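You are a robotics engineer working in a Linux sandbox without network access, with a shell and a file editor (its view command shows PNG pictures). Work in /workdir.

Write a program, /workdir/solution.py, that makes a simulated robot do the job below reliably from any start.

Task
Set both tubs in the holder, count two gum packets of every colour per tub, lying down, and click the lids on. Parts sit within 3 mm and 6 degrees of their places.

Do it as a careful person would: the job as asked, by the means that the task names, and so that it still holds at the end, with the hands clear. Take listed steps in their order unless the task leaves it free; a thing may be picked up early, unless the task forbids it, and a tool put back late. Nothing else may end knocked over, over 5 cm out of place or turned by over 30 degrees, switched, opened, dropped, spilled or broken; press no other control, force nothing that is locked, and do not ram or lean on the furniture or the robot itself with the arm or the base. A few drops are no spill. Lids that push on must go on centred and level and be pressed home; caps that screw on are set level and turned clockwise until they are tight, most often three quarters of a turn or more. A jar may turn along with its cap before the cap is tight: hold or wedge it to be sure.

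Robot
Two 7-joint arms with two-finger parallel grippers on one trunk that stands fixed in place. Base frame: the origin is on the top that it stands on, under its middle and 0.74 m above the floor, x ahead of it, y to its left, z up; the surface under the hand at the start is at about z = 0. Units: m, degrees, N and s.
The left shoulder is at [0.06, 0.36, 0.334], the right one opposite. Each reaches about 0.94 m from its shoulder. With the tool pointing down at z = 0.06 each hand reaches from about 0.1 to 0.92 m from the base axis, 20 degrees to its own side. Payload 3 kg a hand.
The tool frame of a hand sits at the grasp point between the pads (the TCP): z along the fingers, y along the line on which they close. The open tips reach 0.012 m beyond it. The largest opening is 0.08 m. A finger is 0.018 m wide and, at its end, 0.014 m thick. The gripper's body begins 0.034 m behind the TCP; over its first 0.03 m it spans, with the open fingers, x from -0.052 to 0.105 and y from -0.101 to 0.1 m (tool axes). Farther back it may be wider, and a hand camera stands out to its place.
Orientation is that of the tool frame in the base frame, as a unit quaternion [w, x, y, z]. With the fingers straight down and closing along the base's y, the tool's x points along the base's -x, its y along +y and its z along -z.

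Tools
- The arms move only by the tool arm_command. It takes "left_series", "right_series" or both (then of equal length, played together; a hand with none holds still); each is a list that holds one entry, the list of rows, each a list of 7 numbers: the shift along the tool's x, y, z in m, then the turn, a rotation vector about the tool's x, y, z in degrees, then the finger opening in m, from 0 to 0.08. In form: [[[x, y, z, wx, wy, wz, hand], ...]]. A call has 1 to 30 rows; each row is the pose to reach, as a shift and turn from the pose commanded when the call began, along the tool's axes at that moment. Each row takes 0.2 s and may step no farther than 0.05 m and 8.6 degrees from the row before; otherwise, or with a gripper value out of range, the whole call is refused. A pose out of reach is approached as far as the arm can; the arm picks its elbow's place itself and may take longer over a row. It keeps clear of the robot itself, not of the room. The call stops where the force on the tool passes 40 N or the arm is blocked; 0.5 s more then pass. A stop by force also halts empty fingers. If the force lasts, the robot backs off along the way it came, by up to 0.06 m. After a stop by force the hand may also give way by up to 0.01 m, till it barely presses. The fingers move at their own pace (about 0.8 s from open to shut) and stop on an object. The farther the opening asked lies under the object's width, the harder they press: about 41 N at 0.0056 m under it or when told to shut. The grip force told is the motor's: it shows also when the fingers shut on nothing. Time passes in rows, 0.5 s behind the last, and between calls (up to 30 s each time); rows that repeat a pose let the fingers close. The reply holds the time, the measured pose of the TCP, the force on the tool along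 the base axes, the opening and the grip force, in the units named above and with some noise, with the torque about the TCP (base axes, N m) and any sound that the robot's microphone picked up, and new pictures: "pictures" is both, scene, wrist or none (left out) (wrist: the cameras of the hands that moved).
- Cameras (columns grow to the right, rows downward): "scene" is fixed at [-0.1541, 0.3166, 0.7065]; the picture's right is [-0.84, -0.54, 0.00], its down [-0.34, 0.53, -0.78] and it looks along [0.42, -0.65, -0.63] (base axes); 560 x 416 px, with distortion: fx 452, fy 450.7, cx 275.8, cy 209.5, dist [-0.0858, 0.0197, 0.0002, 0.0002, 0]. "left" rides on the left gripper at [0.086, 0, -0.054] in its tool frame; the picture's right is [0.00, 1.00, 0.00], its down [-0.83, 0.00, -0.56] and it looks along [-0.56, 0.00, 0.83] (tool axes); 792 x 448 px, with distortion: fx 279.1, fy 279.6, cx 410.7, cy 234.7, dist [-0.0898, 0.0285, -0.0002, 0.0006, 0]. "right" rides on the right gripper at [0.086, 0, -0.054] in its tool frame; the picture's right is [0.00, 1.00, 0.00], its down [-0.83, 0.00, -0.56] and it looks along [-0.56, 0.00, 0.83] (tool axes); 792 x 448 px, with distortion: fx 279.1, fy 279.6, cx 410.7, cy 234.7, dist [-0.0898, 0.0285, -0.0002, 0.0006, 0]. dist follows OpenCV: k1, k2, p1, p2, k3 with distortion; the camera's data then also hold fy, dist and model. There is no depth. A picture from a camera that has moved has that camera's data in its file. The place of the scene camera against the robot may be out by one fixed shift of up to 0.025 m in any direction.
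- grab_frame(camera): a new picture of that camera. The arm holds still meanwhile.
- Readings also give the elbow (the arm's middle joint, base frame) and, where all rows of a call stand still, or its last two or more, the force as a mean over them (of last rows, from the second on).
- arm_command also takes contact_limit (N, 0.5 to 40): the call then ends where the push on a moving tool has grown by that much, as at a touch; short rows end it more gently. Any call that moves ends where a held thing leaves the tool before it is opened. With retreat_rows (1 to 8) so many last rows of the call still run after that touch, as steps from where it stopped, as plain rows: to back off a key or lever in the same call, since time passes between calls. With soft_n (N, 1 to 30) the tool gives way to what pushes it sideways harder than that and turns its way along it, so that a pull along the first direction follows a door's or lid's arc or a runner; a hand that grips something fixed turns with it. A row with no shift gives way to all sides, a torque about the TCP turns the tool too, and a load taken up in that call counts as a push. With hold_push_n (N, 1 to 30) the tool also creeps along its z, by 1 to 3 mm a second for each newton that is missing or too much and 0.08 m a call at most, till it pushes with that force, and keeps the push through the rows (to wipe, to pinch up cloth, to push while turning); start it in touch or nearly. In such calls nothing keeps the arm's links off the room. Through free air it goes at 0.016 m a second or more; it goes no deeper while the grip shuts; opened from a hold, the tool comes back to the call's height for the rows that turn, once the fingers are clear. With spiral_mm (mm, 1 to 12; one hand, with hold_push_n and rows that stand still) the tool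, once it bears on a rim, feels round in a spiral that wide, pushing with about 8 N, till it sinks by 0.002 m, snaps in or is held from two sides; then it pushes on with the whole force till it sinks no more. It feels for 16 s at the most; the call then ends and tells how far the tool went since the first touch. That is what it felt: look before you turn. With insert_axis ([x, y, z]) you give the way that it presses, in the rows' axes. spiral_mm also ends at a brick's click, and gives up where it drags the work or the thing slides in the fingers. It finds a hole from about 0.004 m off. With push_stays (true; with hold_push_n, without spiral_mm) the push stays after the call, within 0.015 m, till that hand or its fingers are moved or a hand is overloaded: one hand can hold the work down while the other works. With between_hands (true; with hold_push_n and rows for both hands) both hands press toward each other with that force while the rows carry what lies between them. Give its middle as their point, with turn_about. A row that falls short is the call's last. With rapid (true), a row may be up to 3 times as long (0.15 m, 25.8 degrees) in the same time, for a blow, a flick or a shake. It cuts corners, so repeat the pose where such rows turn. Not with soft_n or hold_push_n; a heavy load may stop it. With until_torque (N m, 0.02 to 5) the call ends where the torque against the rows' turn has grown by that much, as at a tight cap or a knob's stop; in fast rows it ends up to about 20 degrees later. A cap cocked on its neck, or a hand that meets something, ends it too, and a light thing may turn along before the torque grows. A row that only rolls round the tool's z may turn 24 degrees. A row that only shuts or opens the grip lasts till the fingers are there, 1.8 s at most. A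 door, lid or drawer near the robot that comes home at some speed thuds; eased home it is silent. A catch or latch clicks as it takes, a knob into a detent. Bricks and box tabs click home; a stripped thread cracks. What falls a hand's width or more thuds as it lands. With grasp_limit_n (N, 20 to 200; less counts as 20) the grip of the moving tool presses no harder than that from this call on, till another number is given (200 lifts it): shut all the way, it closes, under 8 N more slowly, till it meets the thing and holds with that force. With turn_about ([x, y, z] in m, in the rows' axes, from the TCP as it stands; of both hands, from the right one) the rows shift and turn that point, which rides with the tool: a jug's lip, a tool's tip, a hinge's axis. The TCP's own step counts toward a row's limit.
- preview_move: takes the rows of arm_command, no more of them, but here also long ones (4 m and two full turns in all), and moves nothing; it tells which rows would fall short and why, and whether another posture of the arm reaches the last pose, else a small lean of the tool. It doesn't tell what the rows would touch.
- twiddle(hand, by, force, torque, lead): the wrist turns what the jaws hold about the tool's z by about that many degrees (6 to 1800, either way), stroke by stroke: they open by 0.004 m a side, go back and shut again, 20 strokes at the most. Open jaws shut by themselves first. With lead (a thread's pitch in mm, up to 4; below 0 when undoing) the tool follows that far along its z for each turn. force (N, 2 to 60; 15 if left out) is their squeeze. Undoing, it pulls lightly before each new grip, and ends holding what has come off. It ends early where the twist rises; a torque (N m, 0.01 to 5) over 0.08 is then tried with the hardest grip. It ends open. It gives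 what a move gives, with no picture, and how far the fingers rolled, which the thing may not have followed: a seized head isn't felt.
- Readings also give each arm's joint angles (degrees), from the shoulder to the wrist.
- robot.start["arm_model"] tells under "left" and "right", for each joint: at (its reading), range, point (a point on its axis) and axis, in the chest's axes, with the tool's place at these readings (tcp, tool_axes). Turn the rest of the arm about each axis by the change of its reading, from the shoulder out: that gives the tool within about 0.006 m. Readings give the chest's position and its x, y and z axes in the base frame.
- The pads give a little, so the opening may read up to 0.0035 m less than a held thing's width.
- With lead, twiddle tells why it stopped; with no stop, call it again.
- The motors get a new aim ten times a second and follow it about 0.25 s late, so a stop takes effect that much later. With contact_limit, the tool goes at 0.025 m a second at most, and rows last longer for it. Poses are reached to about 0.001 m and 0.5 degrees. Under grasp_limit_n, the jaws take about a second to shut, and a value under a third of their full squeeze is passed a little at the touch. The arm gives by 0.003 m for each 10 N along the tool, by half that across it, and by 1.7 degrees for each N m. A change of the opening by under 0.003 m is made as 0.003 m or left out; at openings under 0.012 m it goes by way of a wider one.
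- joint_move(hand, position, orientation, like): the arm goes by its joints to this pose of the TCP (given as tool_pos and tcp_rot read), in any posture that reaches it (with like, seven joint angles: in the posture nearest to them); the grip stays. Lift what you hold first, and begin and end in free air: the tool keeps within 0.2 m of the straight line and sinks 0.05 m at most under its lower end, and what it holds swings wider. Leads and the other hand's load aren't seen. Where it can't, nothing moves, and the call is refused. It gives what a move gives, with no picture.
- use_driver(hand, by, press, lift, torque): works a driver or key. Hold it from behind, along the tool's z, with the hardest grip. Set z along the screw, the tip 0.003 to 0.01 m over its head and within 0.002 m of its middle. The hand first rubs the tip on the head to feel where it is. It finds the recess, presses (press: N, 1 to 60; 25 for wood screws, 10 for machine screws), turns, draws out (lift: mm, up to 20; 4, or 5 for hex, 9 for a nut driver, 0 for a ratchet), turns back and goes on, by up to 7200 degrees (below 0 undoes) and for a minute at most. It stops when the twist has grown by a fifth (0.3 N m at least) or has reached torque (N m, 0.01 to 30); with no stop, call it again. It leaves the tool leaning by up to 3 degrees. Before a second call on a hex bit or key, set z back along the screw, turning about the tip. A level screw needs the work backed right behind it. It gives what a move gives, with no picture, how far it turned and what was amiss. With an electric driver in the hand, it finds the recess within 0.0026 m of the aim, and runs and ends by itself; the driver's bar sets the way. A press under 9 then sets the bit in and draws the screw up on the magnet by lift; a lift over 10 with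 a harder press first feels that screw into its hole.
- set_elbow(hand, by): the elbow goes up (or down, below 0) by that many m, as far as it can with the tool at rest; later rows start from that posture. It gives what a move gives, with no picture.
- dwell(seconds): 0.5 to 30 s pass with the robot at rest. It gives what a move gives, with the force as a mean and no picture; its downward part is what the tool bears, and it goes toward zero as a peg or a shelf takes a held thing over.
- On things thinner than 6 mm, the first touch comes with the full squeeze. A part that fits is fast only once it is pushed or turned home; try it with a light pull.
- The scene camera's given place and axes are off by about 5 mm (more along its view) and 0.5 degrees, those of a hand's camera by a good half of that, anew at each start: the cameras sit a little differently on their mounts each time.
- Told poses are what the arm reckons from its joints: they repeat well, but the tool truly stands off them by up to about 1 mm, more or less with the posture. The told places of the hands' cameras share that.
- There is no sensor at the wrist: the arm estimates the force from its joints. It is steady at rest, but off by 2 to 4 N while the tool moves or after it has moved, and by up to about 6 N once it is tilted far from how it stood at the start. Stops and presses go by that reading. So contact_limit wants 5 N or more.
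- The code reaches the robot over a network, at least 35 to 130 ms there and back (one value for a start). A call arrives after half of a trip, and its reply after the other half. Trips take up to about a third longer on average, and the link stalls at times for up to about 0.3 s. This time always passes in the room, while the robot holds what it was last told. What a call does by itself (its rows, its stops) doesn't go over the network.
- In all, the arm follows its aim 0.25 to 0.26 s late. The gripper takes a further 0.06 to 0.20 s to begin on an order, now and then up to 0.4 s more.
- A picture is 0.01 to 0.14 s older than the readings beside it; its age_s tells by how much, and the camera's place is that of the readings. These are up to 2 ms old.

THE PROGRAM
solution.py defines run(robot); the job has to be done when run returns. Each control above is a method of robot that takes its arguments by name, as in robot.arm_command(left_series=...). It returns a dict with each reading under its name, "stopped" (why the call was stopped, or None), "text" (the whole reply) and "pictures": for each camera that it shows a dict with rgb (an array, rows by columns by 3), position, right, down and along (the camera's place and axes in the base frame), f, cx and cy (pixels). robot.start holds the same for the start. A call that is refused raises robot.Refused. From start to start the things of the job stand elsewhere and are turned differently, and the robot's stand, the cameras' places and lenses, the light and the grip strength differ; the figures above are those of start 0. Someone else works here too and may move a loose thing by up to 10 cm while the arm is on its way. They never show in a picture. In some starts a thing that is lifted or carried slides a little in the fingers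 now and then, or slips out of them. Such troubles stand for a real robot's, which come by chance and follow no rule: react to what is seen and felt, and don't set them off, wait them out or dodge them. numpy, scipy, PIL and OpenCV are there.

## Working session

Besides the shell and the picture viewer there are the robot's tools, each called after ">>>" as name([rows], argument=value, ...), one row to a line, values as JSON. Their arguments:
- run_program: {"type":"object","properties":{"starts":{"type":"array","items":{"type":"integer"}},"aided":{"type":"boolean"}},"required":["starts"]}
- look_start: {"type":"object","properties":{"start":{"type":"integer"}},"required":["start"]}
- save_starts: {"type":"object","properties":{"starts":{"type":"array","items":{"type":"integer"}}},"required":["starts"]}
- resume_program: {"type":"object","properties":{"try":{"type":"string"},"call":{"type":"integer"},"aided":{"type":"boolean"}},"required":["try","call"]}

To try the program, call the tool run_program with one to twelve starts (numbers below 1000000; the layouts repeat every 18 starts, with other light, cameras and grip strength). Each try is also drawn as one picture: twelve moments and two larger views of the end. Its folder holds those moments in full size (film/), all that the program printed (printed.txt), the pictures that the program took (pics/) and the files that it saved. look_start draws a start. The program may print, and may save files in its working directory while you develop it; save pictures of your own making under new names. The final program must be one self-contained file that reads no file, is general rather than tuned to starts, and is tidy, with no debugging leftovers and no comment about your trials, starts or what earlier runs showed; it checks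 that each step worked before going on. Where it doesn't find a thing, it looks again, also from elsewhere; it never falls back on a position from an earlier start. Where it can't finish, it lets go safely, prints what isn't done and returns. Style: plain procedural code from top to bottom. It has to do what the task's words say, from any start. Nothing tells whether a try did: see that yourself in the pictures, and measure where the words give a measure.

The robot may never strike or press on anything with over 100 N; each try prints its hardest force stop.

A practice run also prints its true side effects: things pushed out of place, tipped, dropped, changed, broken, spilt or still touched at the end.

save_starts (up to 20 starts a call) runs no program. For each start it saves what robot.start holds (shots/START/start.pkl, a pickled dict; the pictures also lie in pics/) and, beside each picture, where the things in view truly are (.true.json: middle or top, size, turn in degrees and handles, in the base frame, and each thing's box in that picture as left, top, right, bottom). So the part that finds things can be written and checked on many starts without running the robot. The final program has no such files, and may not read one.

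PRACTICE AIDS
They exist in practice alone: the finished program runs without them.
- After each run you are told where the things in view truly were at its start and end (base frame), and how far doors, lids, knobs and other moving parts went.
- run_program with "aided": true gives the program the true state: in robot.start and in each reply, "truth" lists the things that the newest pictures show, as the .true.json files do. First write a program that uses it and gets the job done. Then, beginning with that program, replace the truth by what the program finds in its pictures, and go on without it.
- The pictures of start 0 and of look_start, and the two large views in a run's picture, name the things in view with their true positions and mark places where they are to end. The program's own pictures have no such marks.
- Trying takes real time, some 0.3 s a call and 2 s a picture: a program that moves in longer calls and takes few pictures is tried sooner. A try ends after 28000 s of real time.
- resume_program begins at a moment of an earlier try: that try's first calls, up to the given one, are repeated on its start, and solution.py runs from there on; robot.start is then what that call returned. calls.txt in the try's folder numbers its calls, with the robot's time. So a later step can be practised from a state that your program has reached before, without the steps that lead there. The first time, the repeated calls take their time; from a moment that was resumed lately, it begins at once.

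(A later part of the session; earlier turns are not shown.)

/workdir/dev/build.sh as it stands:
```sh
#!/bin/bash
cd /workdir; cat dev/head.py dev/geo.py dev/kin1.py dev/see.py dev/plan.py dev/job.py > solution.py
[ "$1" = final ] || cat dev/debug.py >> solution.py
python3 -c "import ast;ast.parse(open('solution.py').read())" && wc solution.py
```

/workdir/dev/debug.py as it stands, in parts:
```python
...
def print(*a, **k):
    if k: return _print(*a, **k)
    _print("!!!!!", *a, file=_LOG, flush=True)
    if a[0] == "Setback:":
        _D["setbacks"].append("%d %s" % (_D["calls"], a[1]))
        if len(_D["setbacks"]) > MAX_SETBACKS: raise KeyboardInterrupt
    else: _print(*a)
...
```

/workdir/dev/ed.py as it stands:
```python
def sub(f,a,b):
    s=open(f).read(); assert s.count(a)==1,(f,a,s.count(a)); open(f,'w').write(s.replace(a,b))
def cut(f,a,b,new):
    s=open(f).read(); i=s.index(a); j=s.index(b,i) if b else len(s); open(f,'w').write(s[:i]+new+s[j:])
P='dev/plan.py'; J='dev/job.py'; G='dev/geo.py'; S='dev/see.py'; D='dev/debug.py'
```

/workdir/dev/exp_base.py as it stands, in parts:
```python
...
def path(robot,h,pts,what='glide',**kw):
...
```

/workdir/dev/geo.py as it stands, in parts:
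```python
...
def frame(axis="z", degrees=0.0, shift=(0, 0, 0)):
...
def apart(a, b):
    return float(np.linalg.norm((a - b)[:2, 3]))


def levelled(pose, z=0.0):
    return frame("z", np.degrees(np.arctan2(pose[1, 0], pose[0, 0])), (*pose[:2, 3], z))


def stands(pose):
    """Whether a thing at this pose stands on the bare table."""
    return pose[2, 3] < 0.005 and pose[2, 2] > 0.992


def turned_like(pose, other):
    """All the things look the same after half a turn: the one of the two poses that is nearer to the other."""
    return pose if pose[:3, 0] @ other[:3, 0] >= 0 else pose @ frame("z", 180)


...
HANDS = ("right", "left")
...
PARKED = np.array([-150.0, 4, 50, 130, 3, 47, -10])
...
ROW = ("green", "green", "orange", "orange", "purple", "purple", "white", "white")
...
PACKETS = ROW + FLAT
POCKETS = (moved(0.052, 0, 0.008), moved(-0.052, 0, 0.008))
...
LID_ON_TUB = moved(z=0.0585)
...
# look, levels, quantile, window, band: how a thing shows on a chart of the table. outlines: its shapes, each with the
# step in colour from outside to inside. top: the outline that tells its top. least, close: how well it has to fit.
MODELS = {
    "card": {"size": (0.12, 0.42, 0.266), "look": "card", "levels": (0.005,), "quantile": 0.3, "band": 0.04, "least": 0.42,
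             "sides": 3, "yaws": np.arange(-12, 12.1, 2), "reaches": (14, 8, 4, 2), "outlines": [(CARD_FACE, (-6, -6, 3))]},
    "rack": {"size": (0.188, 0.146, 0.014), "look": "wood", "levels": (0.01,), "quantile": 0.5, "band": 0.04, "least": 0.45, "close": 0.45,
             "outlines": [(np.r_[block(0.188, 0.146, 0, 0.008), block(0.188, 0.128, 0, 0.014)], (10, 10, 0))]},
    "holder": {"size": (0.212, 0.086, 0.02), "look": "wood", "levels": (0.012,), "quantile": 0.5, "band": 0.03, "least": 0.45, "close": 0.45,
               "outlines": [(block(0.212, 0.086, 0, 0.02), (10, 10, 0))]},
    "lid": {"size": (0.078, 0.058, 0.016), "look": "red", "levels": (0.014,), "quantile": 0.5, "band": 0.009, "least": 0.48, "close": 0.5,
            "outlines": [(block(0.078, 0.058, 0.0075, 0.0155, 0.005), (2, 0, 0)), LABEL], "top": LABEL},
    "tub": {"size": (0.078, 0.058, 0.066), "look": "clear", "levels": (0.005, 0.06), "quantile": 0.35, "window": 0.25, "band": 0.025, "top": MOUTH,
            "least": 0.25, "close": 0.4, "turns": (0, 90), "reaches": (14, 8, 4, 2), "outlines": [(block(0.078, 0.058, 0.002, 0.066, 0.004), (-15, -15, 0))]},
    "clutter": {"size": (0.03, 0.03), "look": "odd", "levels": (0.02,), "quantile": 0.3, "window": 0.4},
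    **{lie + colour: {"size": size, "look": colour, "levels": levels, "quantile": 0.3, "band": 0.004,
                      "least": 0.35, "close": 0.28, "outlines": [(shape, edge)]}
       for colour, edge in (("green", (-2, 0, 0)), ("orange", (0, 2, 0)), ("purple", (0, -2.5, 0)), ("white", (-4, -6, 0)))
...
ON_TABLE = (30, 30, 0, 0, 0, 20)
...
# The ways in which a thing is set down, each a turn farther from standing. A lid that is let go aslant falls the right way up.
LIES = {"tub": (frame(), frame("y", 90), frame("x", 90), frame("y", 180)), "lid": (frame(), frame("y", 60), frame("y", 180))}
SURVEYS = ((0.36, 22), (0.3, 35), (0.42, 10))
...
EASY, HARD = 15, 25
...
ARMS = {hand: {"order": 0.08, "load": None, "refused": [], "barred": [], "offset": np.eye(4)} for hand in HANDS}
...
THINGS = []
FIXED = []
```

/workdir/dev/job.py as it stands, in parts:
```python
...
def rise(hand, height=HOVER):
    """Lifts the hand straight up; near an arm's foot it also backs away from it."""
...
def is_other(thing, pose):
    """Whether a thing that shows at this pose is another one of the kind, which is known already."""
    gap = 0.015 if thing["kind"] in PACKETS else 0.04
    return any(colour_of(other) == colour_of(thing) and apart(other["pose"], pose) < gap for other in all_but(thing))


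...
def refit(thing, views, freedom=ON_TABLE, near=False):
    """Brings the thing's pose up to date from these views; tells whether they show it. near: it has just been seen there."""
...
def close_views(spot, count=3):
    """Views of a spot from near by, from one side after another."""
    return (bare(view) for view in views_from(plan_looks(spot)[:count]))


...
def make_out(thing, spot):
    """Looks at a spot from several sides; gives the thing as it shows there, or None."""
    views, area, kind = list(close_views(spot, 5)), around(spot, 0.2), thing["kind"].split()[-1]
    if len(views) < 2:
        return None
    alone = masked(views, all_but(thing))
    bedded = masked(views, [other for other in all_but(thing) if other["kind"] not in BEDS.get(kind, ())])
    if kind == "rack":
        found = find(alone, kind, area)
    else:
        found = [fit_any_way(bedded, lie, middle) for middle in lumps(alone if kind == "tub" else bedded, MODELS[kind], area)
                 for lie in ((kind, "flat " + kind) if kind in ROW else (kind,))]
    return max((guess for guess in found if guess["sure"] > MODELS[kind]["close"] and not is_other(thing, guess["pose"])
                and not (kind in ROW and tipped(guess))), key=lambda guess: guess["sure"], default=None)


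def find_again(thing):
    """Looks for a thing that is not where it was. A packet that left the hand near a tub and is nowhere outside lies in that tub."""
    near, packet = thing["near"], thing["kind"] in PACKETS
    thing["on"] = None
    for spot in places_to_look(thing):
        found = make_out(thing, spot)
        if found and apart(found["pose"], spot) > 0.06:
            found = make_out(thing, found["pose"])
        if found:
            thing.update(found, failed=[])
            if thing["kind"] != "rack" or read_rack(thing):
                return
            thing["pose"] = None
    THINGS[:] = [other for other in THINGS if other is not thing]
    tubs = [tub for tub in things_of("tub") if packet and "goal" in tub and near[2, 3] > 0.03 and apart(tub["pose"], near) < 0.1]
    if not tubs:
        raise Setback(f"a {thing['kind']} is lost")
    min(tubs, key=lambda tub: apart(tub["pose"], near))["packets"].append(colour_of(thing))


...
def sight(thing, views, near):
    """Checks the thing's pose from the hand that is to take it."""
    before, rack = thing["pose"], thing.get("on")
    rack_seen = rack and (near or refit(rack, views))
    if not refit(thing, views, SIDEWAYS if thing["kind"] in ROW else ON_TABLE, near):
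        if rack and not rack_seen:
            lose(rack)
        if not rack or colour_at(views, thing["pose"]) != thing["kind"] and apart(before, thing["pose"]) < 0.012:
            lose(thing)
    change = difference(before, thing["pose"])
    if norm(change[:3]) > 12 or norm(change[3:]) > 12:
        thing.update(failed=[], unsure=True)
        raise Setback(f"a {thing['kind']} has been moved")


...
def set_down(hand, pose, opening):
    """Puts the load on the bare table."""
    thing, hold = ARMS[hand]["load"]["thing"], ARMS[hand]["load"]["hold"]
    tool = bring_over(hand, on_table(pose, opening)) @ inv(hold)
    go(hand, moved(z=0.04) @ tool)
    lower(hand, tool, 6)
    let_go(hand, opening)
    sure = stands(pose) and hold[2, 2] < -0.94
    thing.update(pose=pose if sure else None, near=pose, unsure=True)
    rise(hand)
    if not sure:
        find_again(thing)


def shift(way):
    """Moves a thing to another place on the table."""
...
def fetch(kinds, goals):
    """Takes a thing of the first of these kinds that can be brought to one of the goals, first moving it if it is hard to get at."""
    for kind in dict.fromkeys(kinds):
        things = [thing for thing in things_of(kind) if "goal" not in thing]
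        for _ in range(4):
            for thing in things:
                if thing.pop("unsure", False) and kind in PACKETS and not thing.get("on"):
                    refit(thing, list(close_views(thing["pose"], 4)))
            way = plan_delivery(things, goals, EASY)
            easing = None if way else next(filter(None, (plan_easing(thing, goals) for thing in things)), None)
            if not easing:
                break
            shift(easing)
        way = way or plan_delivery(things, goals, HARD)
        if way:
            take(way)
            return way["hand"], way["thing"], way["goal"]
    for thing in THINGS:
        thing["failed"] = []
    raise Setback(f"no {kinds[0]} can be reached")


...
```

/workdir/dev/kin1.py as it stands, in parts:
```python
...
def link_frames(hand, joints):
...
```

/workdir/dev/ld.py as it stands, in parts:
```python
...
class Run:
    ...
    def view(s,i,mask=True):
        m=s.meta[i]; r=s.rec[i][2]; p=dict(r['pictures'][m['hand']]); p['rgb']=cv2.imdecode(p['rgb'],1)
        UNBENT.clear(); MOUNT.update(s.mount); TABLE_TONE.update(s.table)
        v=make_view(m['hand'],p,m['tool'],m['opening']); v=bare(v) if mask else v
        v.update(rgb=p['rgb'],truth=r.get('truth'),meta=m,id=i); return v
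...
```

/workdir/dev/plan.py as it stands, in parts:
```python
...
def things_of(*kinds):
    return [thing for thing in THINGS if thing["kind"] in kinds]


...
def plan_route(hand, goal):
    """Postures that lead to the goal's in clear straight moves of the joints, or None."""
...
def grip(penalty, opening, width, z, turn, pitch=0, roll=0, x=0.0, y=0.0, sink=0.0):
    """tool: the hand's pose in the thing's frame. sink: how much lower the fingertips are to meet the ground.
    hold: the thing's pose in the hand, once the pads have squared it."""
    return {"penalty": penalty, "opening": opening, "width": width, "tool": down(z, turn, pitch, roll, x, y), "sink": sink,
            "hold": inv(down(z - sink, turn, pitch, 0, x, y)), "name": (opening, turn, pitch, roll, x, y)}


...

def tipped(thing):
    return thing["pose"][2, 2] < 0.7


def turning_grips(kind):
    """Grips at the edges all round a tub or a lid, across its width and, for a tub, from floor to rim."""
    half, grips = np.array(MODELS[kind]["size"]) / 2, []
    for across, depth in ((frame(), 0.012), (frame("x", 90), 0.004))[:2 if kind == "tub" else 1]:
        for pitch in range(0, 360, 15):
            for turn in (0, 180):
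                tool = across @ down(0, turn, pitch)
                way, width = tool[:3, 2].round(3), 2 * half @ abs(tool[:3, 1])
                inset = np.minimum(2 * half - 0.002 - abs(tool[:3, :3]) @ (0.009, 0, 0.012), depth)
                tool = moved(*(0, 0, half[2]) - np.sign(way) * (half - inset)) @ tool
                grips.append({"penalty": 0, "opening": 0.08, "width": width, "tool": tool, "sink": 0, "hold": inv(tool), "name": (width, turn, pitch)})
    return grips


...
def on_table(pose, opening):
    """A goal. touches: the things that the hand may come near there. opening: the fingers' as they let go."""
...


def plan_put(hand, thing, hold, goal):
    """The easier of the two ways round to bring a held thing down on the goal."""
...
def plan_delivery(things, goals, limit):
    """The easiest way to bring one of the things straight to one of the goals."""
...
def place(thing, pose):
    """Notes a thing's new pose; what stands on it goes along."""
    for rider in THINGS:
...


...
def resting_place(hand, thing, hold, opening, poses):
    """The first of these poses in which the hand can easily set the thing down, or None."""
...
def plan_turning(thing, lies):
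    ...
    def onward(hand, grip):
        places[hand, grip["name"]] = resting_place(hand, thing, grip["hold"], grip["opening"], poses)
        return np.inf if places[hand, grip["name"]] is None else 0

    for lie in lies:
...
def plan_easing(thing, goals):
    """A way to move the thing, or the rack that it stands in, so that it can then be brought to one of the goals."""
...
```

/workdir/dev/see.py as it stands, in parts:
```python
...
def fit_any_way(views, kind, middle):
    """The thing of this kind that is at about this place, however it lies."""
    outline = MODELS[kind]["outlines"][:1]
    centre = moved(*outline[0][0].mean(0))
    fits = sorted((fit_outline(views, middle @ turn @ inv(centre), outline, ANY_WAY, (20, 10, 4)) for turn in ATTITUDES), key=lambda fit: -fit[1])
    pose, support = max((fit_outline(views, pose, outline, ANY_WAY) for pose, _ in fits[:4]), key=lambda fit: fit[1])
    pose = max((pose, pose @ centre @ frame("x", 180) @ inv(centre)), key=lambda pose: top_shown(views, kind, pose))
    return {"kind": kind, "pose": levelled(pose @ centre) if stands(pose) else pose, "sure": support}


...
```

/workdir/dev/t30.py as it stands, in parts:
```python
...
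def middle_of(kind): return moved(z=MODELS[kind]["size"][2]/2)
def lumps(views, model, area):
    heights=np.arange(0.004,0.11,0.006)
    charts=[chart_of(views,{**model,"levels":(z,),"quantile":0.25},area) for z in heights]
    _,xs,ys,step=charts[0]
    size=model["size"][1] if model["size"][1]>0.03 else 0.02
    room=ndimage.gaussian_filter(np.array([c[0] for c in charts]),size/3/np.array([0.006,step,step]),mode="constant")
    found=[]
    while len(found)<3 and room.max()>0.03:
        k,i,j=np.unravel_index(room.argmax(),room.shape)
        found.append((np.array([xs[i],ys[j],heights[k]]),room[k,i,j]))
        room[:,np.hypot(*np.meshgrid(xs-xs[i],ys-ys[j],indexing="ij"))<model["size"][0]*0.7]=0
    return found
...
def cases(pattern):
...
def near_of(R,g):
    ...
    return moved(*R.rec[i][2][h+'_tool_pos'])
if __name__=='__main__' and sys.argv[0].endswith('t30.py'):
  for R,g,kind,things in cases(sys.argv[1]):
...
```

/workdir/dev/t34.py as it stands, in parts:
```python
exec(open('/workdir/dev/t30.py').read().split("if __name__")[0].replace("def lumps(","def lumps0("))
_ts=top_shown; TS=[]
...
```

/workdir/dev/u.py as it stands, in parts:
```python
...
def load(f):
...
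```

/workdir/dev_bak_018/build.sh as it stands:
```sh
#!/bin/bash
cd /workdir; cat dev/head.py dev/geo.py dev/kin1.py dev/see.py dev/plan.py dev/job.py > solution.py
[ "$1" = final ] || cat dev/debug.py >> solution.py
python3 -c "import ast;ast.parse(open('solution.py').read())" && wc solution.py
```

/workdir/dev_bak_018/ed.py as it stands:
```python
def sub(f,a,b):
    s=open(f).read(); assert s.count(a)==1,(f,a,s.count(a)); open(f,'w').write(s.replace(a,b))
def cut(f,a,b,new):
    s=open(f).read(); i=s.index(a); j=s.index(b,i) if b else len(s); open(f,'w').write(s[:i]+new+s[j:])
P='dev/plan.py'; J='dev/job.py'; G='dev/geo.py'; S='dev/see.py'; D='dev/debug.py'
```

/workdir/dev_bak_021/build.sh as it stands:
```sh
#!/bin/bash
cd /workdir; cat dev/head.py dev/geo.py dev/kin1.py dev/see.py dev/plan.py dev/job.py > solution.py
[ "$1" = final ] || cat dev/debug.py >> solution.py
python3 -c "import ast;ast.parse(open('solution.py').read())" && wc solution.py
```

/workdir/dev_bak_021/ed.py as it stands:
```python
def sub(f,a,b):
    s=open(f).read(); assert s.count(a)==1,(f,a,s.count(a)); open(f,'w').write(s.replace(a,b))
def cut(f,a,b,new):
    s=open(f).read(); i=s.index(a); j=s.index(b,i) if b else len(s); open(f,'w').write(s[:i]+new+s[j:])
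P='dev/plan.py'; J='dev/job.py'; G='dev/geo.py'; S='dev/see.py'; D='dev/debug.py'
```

```bash
cd /workdir && cat v/f2.txt | tail -12; cat > /tmp/e2.py <<'EOF'
exec(open('dev/ed.py').read())
sub(G, '"least": 0.48, "close": 0.5,', '"least": 0.48, "close": 0.5, "loose": 0.7,')
sub(G, '"least": 0.25, "close": 0.4,', '"least": 0.25, "close": 0.4, "loose": 0.4,')
sub(G, '"least": 0.35, "close": 0.28,', '"least": 0.35, "close": 0.28, "loose": 0.52,')
sub(G, "least, close: how well it has to fit.", "least, close, loose: how well it has to fit.")
sub(S, '''    """The thing of this kind that is at about this place, however it lies."""''', '''    """The thing of this kind that is at about this place, however it lies; None if there is none."""''')
sub(S, '''    return {"kind": kind, "pose": levelled(pose @ centre) if stands(pose) else pose, "sure": support}
''', '''    if support < MODELS[kind]["loose"] or kind in PACKETS and tipped(pose):
        return None
    if stands(pose) or kind in PACKETS:
        pose = levelled(pose @ centre, 0 if stands(pose) else max((pose @ centre)[2, 3] - centre[2, 3], 0))
    return {"kind": kind, "pose": pose, "sure": support}
''')
sub(P, '''def tipped(thing):
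    return thing["pose"][2, 2] < 0.7


''', '')
sub(G, "def turned_like(", '''def tipped(pose):
    return pose[2, 2] < 0.7


def turned_like(''')
for f in (P, J):
    s=open(f).read(); open(f,'w').write(s.replace('tipped(thing)','tipped(thing["pose"])'))
cut(J, '''    return max((guess for guess in found if guess["sure"]''', "def find_again", '''    return max((guess for guess in found if guess and not is_other(thing, guess["pose"])), key=lambda guess: guess["sure"], default=None)


''')
sub(J, '''    sure = stands(pose) and hold[2, 2] < -0.94
    thing.update(pose=pose if sure else None, near=pose, unsure=True)
    rise(hand)
    if not sure:
        find_again(thing)
''', '''    thing.update(pose=None, near=pose)
    rise(hand)
    find_again(thing)
''')
sub(J, '"""Puts the load on the bare table."""', '"""Puts the load on the bare table, and sees how it has come to lie."""')
sub(J, '''SIDEWAYS if thing["kind"] in ROW else ON_TABLE''', '''SIDEWAYS if rack else ON_TABLE''')
sub(J, '''        thing.update(failed=[], unsure=True)
''', '''        thing["failed"] = []
''')
sub(J, '''        things = [thing for thing in things_of(kind) if "goal" not in thing]
        for _ in range(4):
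            for thing in things:
                if thing.pop("unsure", False) and kind in PACKETS and not thing.get("on"):
                    refit(thing, list(close_views(thing["pose"], 4)))
            way =''', '''        for _ in range(5):
            things = [thing for thing in things_of(kind) if "goal" not in thing]
            way =''')
sub(J, '''            shift(easing)
        way = way or plan_delivery(things, goals, HARD)
''', '''            shift(easing)
        way = way or plan_delivery([thing for thing in things_of(kind) if "goal" not in thing], goals, HARD)
''')
EOF
python3 /tmp/e2.py && dev/build.sh && cat > dev/t35.py <<'EOF'
exec(open('/workdir/dev/t30.py').read().split("if __name__")[0].replace("def lumps(","def lumps0("))
want={('180',82),('180',132),('181',77),('181',249),('184',111),('188',138),('191',102),('191',128),('191',203),('185',103),('186',216),('187',197),('189',103),('190',159),('184',157),('183',278)}
cache=pickle.load(open('v/c.pkl','rb')) if os.path.exists('v/c.pkl') else {}
for pat in sys.argv[1:]:
  for R,g,kind,things in cases(pat):
    key=(R.dir[-3:],g[0])
    if key not in want: continue
    thing={'kind':kind,'pose':None}; THINGS[:]=things+[thing]; FIXED[:]=R.meta[g[0]]['fixed']
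    for t in things: t.pop('on',None)
    if key not in cache:
        views=[R.view(i) for i in g]; close_views=lambda *a: views
        cache[key]=make_out(thing,near_of(R,g)); old=pickle.load(open('v/c.pkl','rb')) if os.path.exists('v/c.pkl') else {}; pickle.dump({**old,**cache},open('v/c.pkl','wb'))
    thing.update(cache[key])
    for h in HANDS: ARMS[h].update(joints=PARKED.copy(),tool=link_frames(h,PARKED)[-1][0],opening=0.08)
    holder,=things_of('holder')
    if kind=='tub': goals=[{"pose": holder["pose"] @ POCKETS[k], "touches": [holder], "opening": 0.08, "hover": 0.15} for k in (0,1) if not any(t is not thing and apart(t['pose'],holder["pose"] @ POCKETS[k])<0.01 for t in things_of('tub'))]
    else: goals=[{"pose": t["pose"] @ LID_ON_TUB, "touches": things_of("holder","tub"), "opening": 0.08, "hover": 0.135} for t in things_of('tub')]
    print('---',key,kind,thing['pose'][:3,3],thing['pose'][2,:3].round(2),flush=True)
    for k in range(5):
        t=time.time(); way=plan_delivery([thing],goals,EASY)
        if way: print('   deliver',way['name'],round(way['cost'],1)); break
        way=plan_easing(thing,goals)
        if not way: print('   NO EASING %.0fs'%(time.time()-t), (lambda w: w and w['name'])(plan_delivery([thing],goals,HARD))); break
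        to=way['to']; a=thing['pose']@way['grip']['tool']; b=to@way['grip']['tool']
        put=plan_put(way['hand'],thing,way['grip']['hold'],on_table(to,way['grip']['opening']))
        b=to@frame('z',put['turn'])@way['grip']['tool']
        ARMS[way['hand']].update(joints=way['joints'],load={'thing':thing,'hold':way['grip']['hold']}); keep=thing['pose']; thing['pose']=None
        route=plan_route(way['hand'],put['joints']); ARMS[way['hand']].update(joints=PARKED.copy(),load=None); thing['pose']=keep
        r0=plan_route(way['hand'],way['joints'])
        print('   ease',way['name'],round(way['cost'],1),'lean %.0f -> %.0f'%tuple(np.degrees(np.arccos(-np.array([a[2,2],b[2,2]])))*np.sign([a[2,0],b[2,0]])),'to',to[:3,3],to[2,:3].round(2),'put %.1f'%put['cost'],'routes',r0 and len(r0),route and len(route),'%.0fs'%(time.time()-t),flush=True)
        if kind=='lid' and 0.3<to[2,2]<0.7: to=levelled(to)
        place(thing,to)
EOF
(OMP_NUM_THREADS=1 python3 -W ignore dev/t35.py '021_start18[0148]' > v/f1.txt 2>&1 &) ; (OMP_NUM_THREADS=1 python3 -W ignore dev/t35.py '021_start18[35679]' '021_start19*' > v/f2.txt 2>&1 &); sleep 420; cat v/f1.txt v/f2.txt
```

```text
020 167 475 1 orange -> None [] 0s
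020 167 658 5 purple -> None [] 2s
020 167 668 1 purple -> None [] 0s
020 167 755 3 lid -> lid 0.99 top [1.04, 0.35] tilt 0 [ 0.398 -0.408  0.008] [0.59] 9s
020 171 124 5 green -> None [] 2s
020 171 134 1 green -> None [] 0s
020 171 341 5 orange -> None [] 1s
020 171 351 1 orange -> None [] 0s
020 171 519 5 white -> flat white 0.60 top [0.98, -0.98] tilt 11 ([5, 101, -11], 180) [0.6, 0.6, 0.6, 0.47, 0.47] 44s
020 171 529 1 white -> None [] 0s
020 171 671 3 lid -> lid 0.78 top [0.98, 0.35] tilt 3 [ 0.318 -0.079  0.077] [0.43] 10s
020 172 121 5 green -> flat green 0.96 top [0.99, -0.99] tilt 6 ([3, -2, 0], 175) [0.97, 0.96, 0.96, 0.96, 0.96] 34s
 1839 11863 92456 solution.py
--- ('180', 82) tub [ 0.299 -0.196  0.04 ] [-0.33  0.94  0.  ]
   ease ('left', (np.float64(0.06600000000000002), 180, 150), 0) 1.2 lean -11 -> 60 to [ 0.177 -0.177  0.039] [-1.  0.  0.] put 1.2 routes 3 1 4s
   ease ('left', (np.float64(0.058), 0, 315), 0) 1.2 lean 45 -> -45 to [ 0.2 -0.2  0. ] [0. 0. 1.] put 2.9 routes 4 1 2s
   deliver ('left', (0.08, 0, 0, 0, 0, 0.0), 0) 1.5
--- ('180', 132) tub [ 0.35  -0.18   0.038] [-0.26  0.96  0.01]
   ease ('left', (np.float64(0.066), 0, 210), 0) 1.2 lean 15 -> -60 to [ 0.417 -0.25   0.039] [-1.  0.  0.] put 5.0 routes 3 2 4s
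   ease ('right', (np.float64(0.066), 0, 270), 0) 1.0 lean -0 -> -0 to [ 0.483 -0.25   0.039] [-1.  0.  0.] put 0.0 routes 2 1 8s
   ease ('left', (np.float64(0.05800000000000001), 180, 60), 0) 1.5 lean -30 -> 60 to [ 0.2 -0.2  0. ] [0. 0. 1.] put 1.2 routes 3 2 3s
   deliver ('left', (0.08, 180, 0, 0, 0, 0.0), 0) 1.5
--- ('181', 77) tub [0.469 0.03  0.033] [-0.03 -1.   -0.04]
   ease ('right', (np.float64(0.06600000000000002), 180, 30), 0) 1.3 lean 28 -> -60 to [0.483 0.05  0.039] [-1.  0.  0.] put 3.6 routes 3 1 4s
   ease ('right', (np.float64(0.05800000000000001), 180, 60), 0) 2.4 lean -30 -> 60 to [0.45 0.05 0.  ] [0. 0. 1.] put 2.5 routes 3 1 5s
   deliver ('left', (0.08, 0, 0, 0, 0, 0.0), 0) 1.5
--- ('181', 249) tub [ 0.134 -0.246  0.029] [-0.04  1.   -0.01]
   NO EASING 78s None
--- ('184', 111) tub [0.416 0.006 0.027] [0.03 1.   0.03]
   ease ('right', (np.float64(0.06600000000000002), 180, 180), 0) 2.4 lean -3 -> -0 to [ 0.417 -0.1    0.029] [0. 1. 0.] put 1.3 routes 2 1 5s
   ease ('left', (np.float64(0.066), 0, 210), 0) 2.0 lean 30 -> -60 to [0.233 0.    0.039] [-1.  0.  0.] put 3.3 routes 3 2 3s
   ease ('left', (np.float64(0.05800000000000001), 180, 90), 0) 1.6 lean -0 -> -0 to [0.167 0.    0.039] [-1.  0.  0.] put 0.2 routes 3 1 6s
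   ease ('right', (np.float64(0.058), 0, 315), 0) 1.3 lean 45 -> -45 to [0.4  0.35 0.  ] [0. 0. 1.] put 1.1 routes 2 2 3s
   deliver ('left', (0.08, 0, 0, 0, 0, 0.0), 0) 1.5
--- ('184', 157) tub [ 0.31  -0.076  0.02 ] [-0.18 -0.16  0.97]
   deliver ('left', (0.08, 0, 0, 0, 0, 0.0), 0) 1.3
--- ('188', 138) tub [ 0.313 -0.58   0.027] [-0.02  0.97  0.25]
   ease ('right', (np.float64(0.066), 0, 135), 0) 1.8 lean -48 -> 45 to [ 0.377 -0.623  0.039] [-1.  0.  0.] put 0.1 routes 1 1 2s
   ease ('right', (np.float64(0.058), 0, 315), 0) 1.3 lean 45 -> -45 to [ 0.4 -0.6  0. ] [0. 0. 1.] put 4.0 routes 1 1 1s
   deliver ('right', (0.08, 180, 20, 0, 0, 0.0), 0) 9.1
--- ('183', 278) lid [0.345 0.015 0.073] [0.02 0.02 1.  ]
   deliver ('right', (0.08, 0, 0, 0, 0, 0.0), 0) 2.7
--- ('185', 103) lid [ 0.381 -0.088  0.016] [ 0.03 -0.05 -1.  ]
   NO EASING 90s None
--- ('186', 216) lid [ 0.353 -0.064  0.016] [ 0.01 -0.07 -1.  ]
   NO EASING 72s None
--- ('187', 197) lid [ 0.356 -0.278  0.023] [ 0.2   0.02 -0.98]
   NO EASING 50s None
--- ('189', 103) lid [ 0.433 -0.1    0.015] [-0.05 -0.03 -1.  ]
020 172 244 5 purple -> purple 0.81 top [-0.96, 0.96] tilt 16 ([0, -1, 1], 90) [0.81, 0.82, 0.81, 0.78, 0.81] 47s
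020 172 254 1 purple -> None [] 0s
020 172 351 5 orange -> None [] 2s
020 172 361 1 orange -> None [] 0s
020 172 558 5 purple -> purple 0.78 top [1.0, -1.0] tilt 2 ([2, -1, 0], 90) [0.77, 0.78, 0.78, 0.77, 0.78] 72s
020 172 568 1 purple -> None [] 0s
020 172 618 5 flat green -> flat green 0.89 top [1.0, -1.0] tilt 4 ([-1, 0, 0], 176) [0.89, 0.79, 0.0, 0.89, 0.89] 45s
020 176 123 5 green -> None [] 3s
020 176 133 1 green -> None [] 0s
020 176 305 5 orange -> None [] 2s
020 176 315 1 orange -> None [] 0s
020 176 498 5 white -> flat white 0.58 top [0.99, -0.99] tilt 9 ([-4, 68, 1], 90) [0.58, 0.1, 0.1, 0.04, 0.05] 36s
020 176 508 1 white -> None [] 0s
020 176 520 5 white -> flat white 0.59 top [-0.98, 0.98] tilt 10 ([-3, 69, 1], 90) [0.59, 0.59, 0.11, 0.11, 0.59] 47s
020 176 530 1 white -> None [] 0s
```

```bash
cd /workdir && pkill -f dev/t3; cat > /tmp/e3.py <<'EOF'
exec(open('dev/ed.py').read())
sub(G, '"lid": (frame(), frame("y", 60),', '"lid": (frame(), frame("y", 70),')
sub(P, '''        places[hand, grip["name"]] = resting_place(hand, thing, grip["hold"], grip["opening"], poses)
        return np.inf if places[hand, grip["name"]] is None else 0
''', '''        pose = places[hand, grip["name"]] = resting_place(hand, thing, grip["hold"], grip["opening"], poses)
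        return np.inf if pose is None else sum(8 * (1 - abs((at @ grip["tool"])[2, 2])) ** 2 for at in (thing["pose"], pose))
''')
sub(P, '''"name": (width, turn, pitch)})''', '''"name": (depth, turn, pitch)})''')
EOF
python3 /tmp/e3.py && dev/build.sh; sed -i 's/0.3<to\[2,2\]<0.7/0.2<to[2,2]<0.7/' dev/t35.py
(OMP_NUM_THREADS=1 python3 -W ignore dev/t35.py '021_start18[56]' '021_start191' > v/g1.txt 2>&1 &) ; (OMP_NUM_THREADS=1 python3 -W ignore dev/t35.py '021_start18[79]' '021_start190' '021_start180' > v/g2.txt 2>&1 &); sleep 240; cat v/g1.txt v/g2.txt
```

```text
 1839 11878 92522 solution.py
--- ('185', 103) lid [ 0.381 -0.088  0.016] [ 0.03 -0.05 -1.  ]
   NO EASING 60s None
--- ('186', 216) lid [ 0.353 -0.064  0.016] [ 0.01 -0.07 -1.  ]
   ease ('left', (0.012, 0, 180), 0) 1.3 lean 4 -> -0 to [ 0.35  -0.05   0.016] [-0.  0. -1.] put 0.2 routes 3 1 7s
   ease ('left', (0.012, 180, 240), 0) 3.2 lean 60 -> -50 to [ 0.355 -0.055  0.037] [-0.94  0.    0.34] put 1.1 routes 3 1 3s
   deliver ('left', (0.08, 180, 0, 0, 0, 0.0), 0) 1.4
--- ('191', 102) tub [0.401 0.223 0.032] [-0.02  1.   -0.08]
   ease ('left', (0.004, 0, 225), 0) 2.4 lean 44 -> -45 to [0.367 0.2   0.039] [-1.  0.  0.] put 1.2 routes 3 2 3s
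   ease ('left', (0.012, 180, 45), 0) 2.4 lean -45 -> 45 to [0.4 0.2 0. ] [0. 0. 1.] put 0.3 routes 3 1 3s
   deliver ('left', (0.08, 0, 0, 0, 0, 0.0), 0) 1.2
--- ('191', 128) tub [ 0.357 -0.078  0.055] [-0.03 -0.87 -0.49]
   ease ('left', (0.004, 0, 45), 0) 3.2 lean 54 -> -45 to [ 0.417 -0.2    0.039] [-1.  0.  0.] put 0.5 routes 3 2 4s
   ease ('left', (0.012, 180, 90), 0) 1.3 lean -0 -> -0 to [ 0.483 -0.2    0.039] [-1.  0.  0.] put 0.2 routes 3 1 11s
   ease ('left', (0.012, 0, 315), 0) 3.5 lean 45 -> -45 to [ 0.45 -0.2   0.  ] [0. 0. 1.] put 6.4 routes 3 1 3s
   deliver ('left', (0.08, 0, 0, 0, 0, 0.0), 0) 1.3
--- ('191', 203) tub [0.253 0.013 0.049] [ 0.01  1.   -0.  ]
   ease ('right', (0.004, 180, 225), 0) 2.9 lean 45 -> -45 to [0.233 0.    0.039] [-1.  0.  0.] put 3.9 routes 2 1 3s
   ease ('left', (0.012, 180, 90), 0) 1.6 lean -0 -> -0 to [0.167 0.    0.039] [-1.  0.  0.] put 0.2 routes 3 1 6s
   ease ('right', (0.012, 0, 315), 0) 2.7 lean 45 -> -45 to [ 0.2  -0.05  0.  ] [0. 0. 1.] put 1.1 routes 2 1 2s
   deliver ('left', (0.08, 180, 0, 0, 0, 0.0), 0) 1.5
--- ('187', 197) lid [ 0.356 -0.278  0.023] [ 0.2   0.02 -0.98]
   ease ('right', (0.012, 180, 240), 0) 7.4 lean 49 -> -50 to [ 0.455 -0.305  0.037] [-0.94  0.    0.34] put 4.5 routes 2 2 2s
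   deliver ('left', (0.08, 0, 0, 0, 0, 0.0), 0) 1.5
--- ('189', 103) lid [ 0.433 -0.1    0.015] [-0.05 -0.03 -1.  ]
   ease ('right', (0.012, 180, 195), 0) 1.3 lean 18 -> 15 to [0.45  0.15  0.016] [-0.  0. -1.] put 0.1 routes 2 1 29s
   ease ('left', (0.012, 0, 240), 0) 5.6 lean 60 -> -50 to [0.458 0.15  0.037] [-0.94  0.    0.34] put 2.1 routes 2 1 3s
   deliver ('left', (0.08, 0, 0, 0, 0, 0.0), 0) 1.2
--- ('190', 159) lid [ 0.327 -0.091  0.074] [0.31 0.37 0.87]
   deliver ('right', (0.08, 180, 0, 0, 0, 0.0), 0) 4.2
--- ('180', 82) tub [ 0.299 -0.196  0.04 ] [-0.33  0.94  0.  ]
   ease ('left', (0.004, 180, 120), 0) 1.9 lean -41 -> 30 to [ 0.167 -0.2    0.039] [-1.  0.  0.] put 0.3 routes 4 2 3s
   ease ('right', (0.012, 0, 315), 0) 2.5 lean 45 -> -45 to [ 0.2 -0.2  0. ] [0. 0. 1.] put 2.7 routes 2 1 2s
   deliver ('left', (0.08, 0, 0, 0, 0, 0.0), 0) 1.5
--- ('180', 132) tub [ 0.35  -0.18   0.038] [-0.26  0.96  0.01]
   ease ('left', (0.004, 0, 225), 0) 2.1 lean 30 -> -45 to [ 0.417 -0.25   0.039] [-1.  0.  0.] put 0.4 routes 3 2 3s
   ease ('right', (0.004, 0, 270), 0) 1.0 lean -0 -> -0 to [ 0.483 -0.25   0.039] [-1.  0.  0.] put 0.0 routes 2 1 7s
   ease ('left', (0.012, 0, 315), 0) 3.4 lean 45 -> -45 to [ 0.2 -0.1  0. ] [0. 0. 1.] put 1.5 routes 3 2 2s
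   deliver ('left', (0.08, 0, 0, 0, 0, 0.0), 0) 1.5
```

```bash
cd /workdir && ls && ls dev && wc -l dev/*.py solution.py | tail -60 && cat dev/build.sh
```

```text
dev
dev_bak_014
dev_bak_016
dev_bak_018
dev_bak_021
pics
runs
shots
solution.py
start0
v
build.sh
debug.py
drop.py
drop2.py
ed.py
exp1.py
exp2.py
exp3.py
exp4.py
exp5.py
exp6.py
exp7.py
exp_base.py
geo.py
head.py
job.py
kin.py
kin1.py
lay.py
ld.py
lg
mkq.py
mont.py
plan.py
probe1.py
rows.py
rows2.py
sb.py
see.py
see0.py
t1.py
t10.py
t11.py
t12.py
t13.py
t14.py
t15.py
t16.py
t17.py
t18.py
t19.py
t2.py
t20.py
t21.py
t22.py
t23.py
t24.py
t25.py
t26.py
t27.py
t28.py
t29.py
t3.py
t30.py
t31.py
t32.py
t33.py
t34.py
t35.py
t4.py
t5.py
t6.py
t7.py
t8.py
t9.py
t_col.py
t_col2.py
t_dims.py
t_dims2.py
t_dims3.py
t_kin.py
t_pad.py
t_pad2.py
tubtrace.py
u.py
    69 dev/kin.py
    50 dev/kin1.py
     8 dev/lay.py
    55 dev/ld.py
    30 dev/mkq.py
    15 dev/mont.py
   460 dev/plan.py
    46 dev/probe1.py
    14 dev/rows.py
    14 dev/rows2.py
    13 dev/sb.py
   352 dev/see.py
    69 dev/see0.py
    21 dev/t1.py
    23 dev/t10.py
    12 dev/t11.py
    18 dev/t12.py
    16 dev/t13.py
    14 dev/t14.py
    24 dev/t15.py
    18 dev/t16.py
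    15 dev/t17.py
    16 dev/t18.py
    15 dev/t19.py
    30 dev/t2.py
     8 dev/t20.py
    21 dev/t21.py
    10 dev/t22.py
    25 dev/t23.py
    18 dev/t24.py
    13 dev/t25.py
    10 dev/t26.py
    12 dev/t27.py
    15 dev/t28.py
     5 dev/t29.py
    11 dev/t3.py
    46 dev/t30.py
    47 dev/t31.py
    15 dev/t32.py
    11 dev/t33.py
    18 dev/t34.py
    32 dev/t35.py
    29 dev/t4.py
    18 dev/t5.py
    23 dev/t6.py
    30 dev/t7.py
     7 dev/t8.py
    31 dev/t9.py
    15 dev/t_col.py
    27 dev/t_col2.py
    37 dev/t_dims.py
    51 dev/t_dims2.py
    36 dev/t_dims3.py
    12 dev/t_kin.py
    20 dev/t_pad.py
    48 dev/t_pad2.py
    13 dev/tubtrace.py
    49 dev/u.py
  1839 solution.py
  5468 total
#!/bin/bash
cd /workdir; cat dev/head.py dev/geo.py dev/kin1.py dev/see.py dev/plan.py dev/job.py > solution.py
[ "$1" = final ] || cat dev/debug.py >> solution.py
python3 -c "import ast;ast.parse(open('solution.py').read())" && wc solution.py
```

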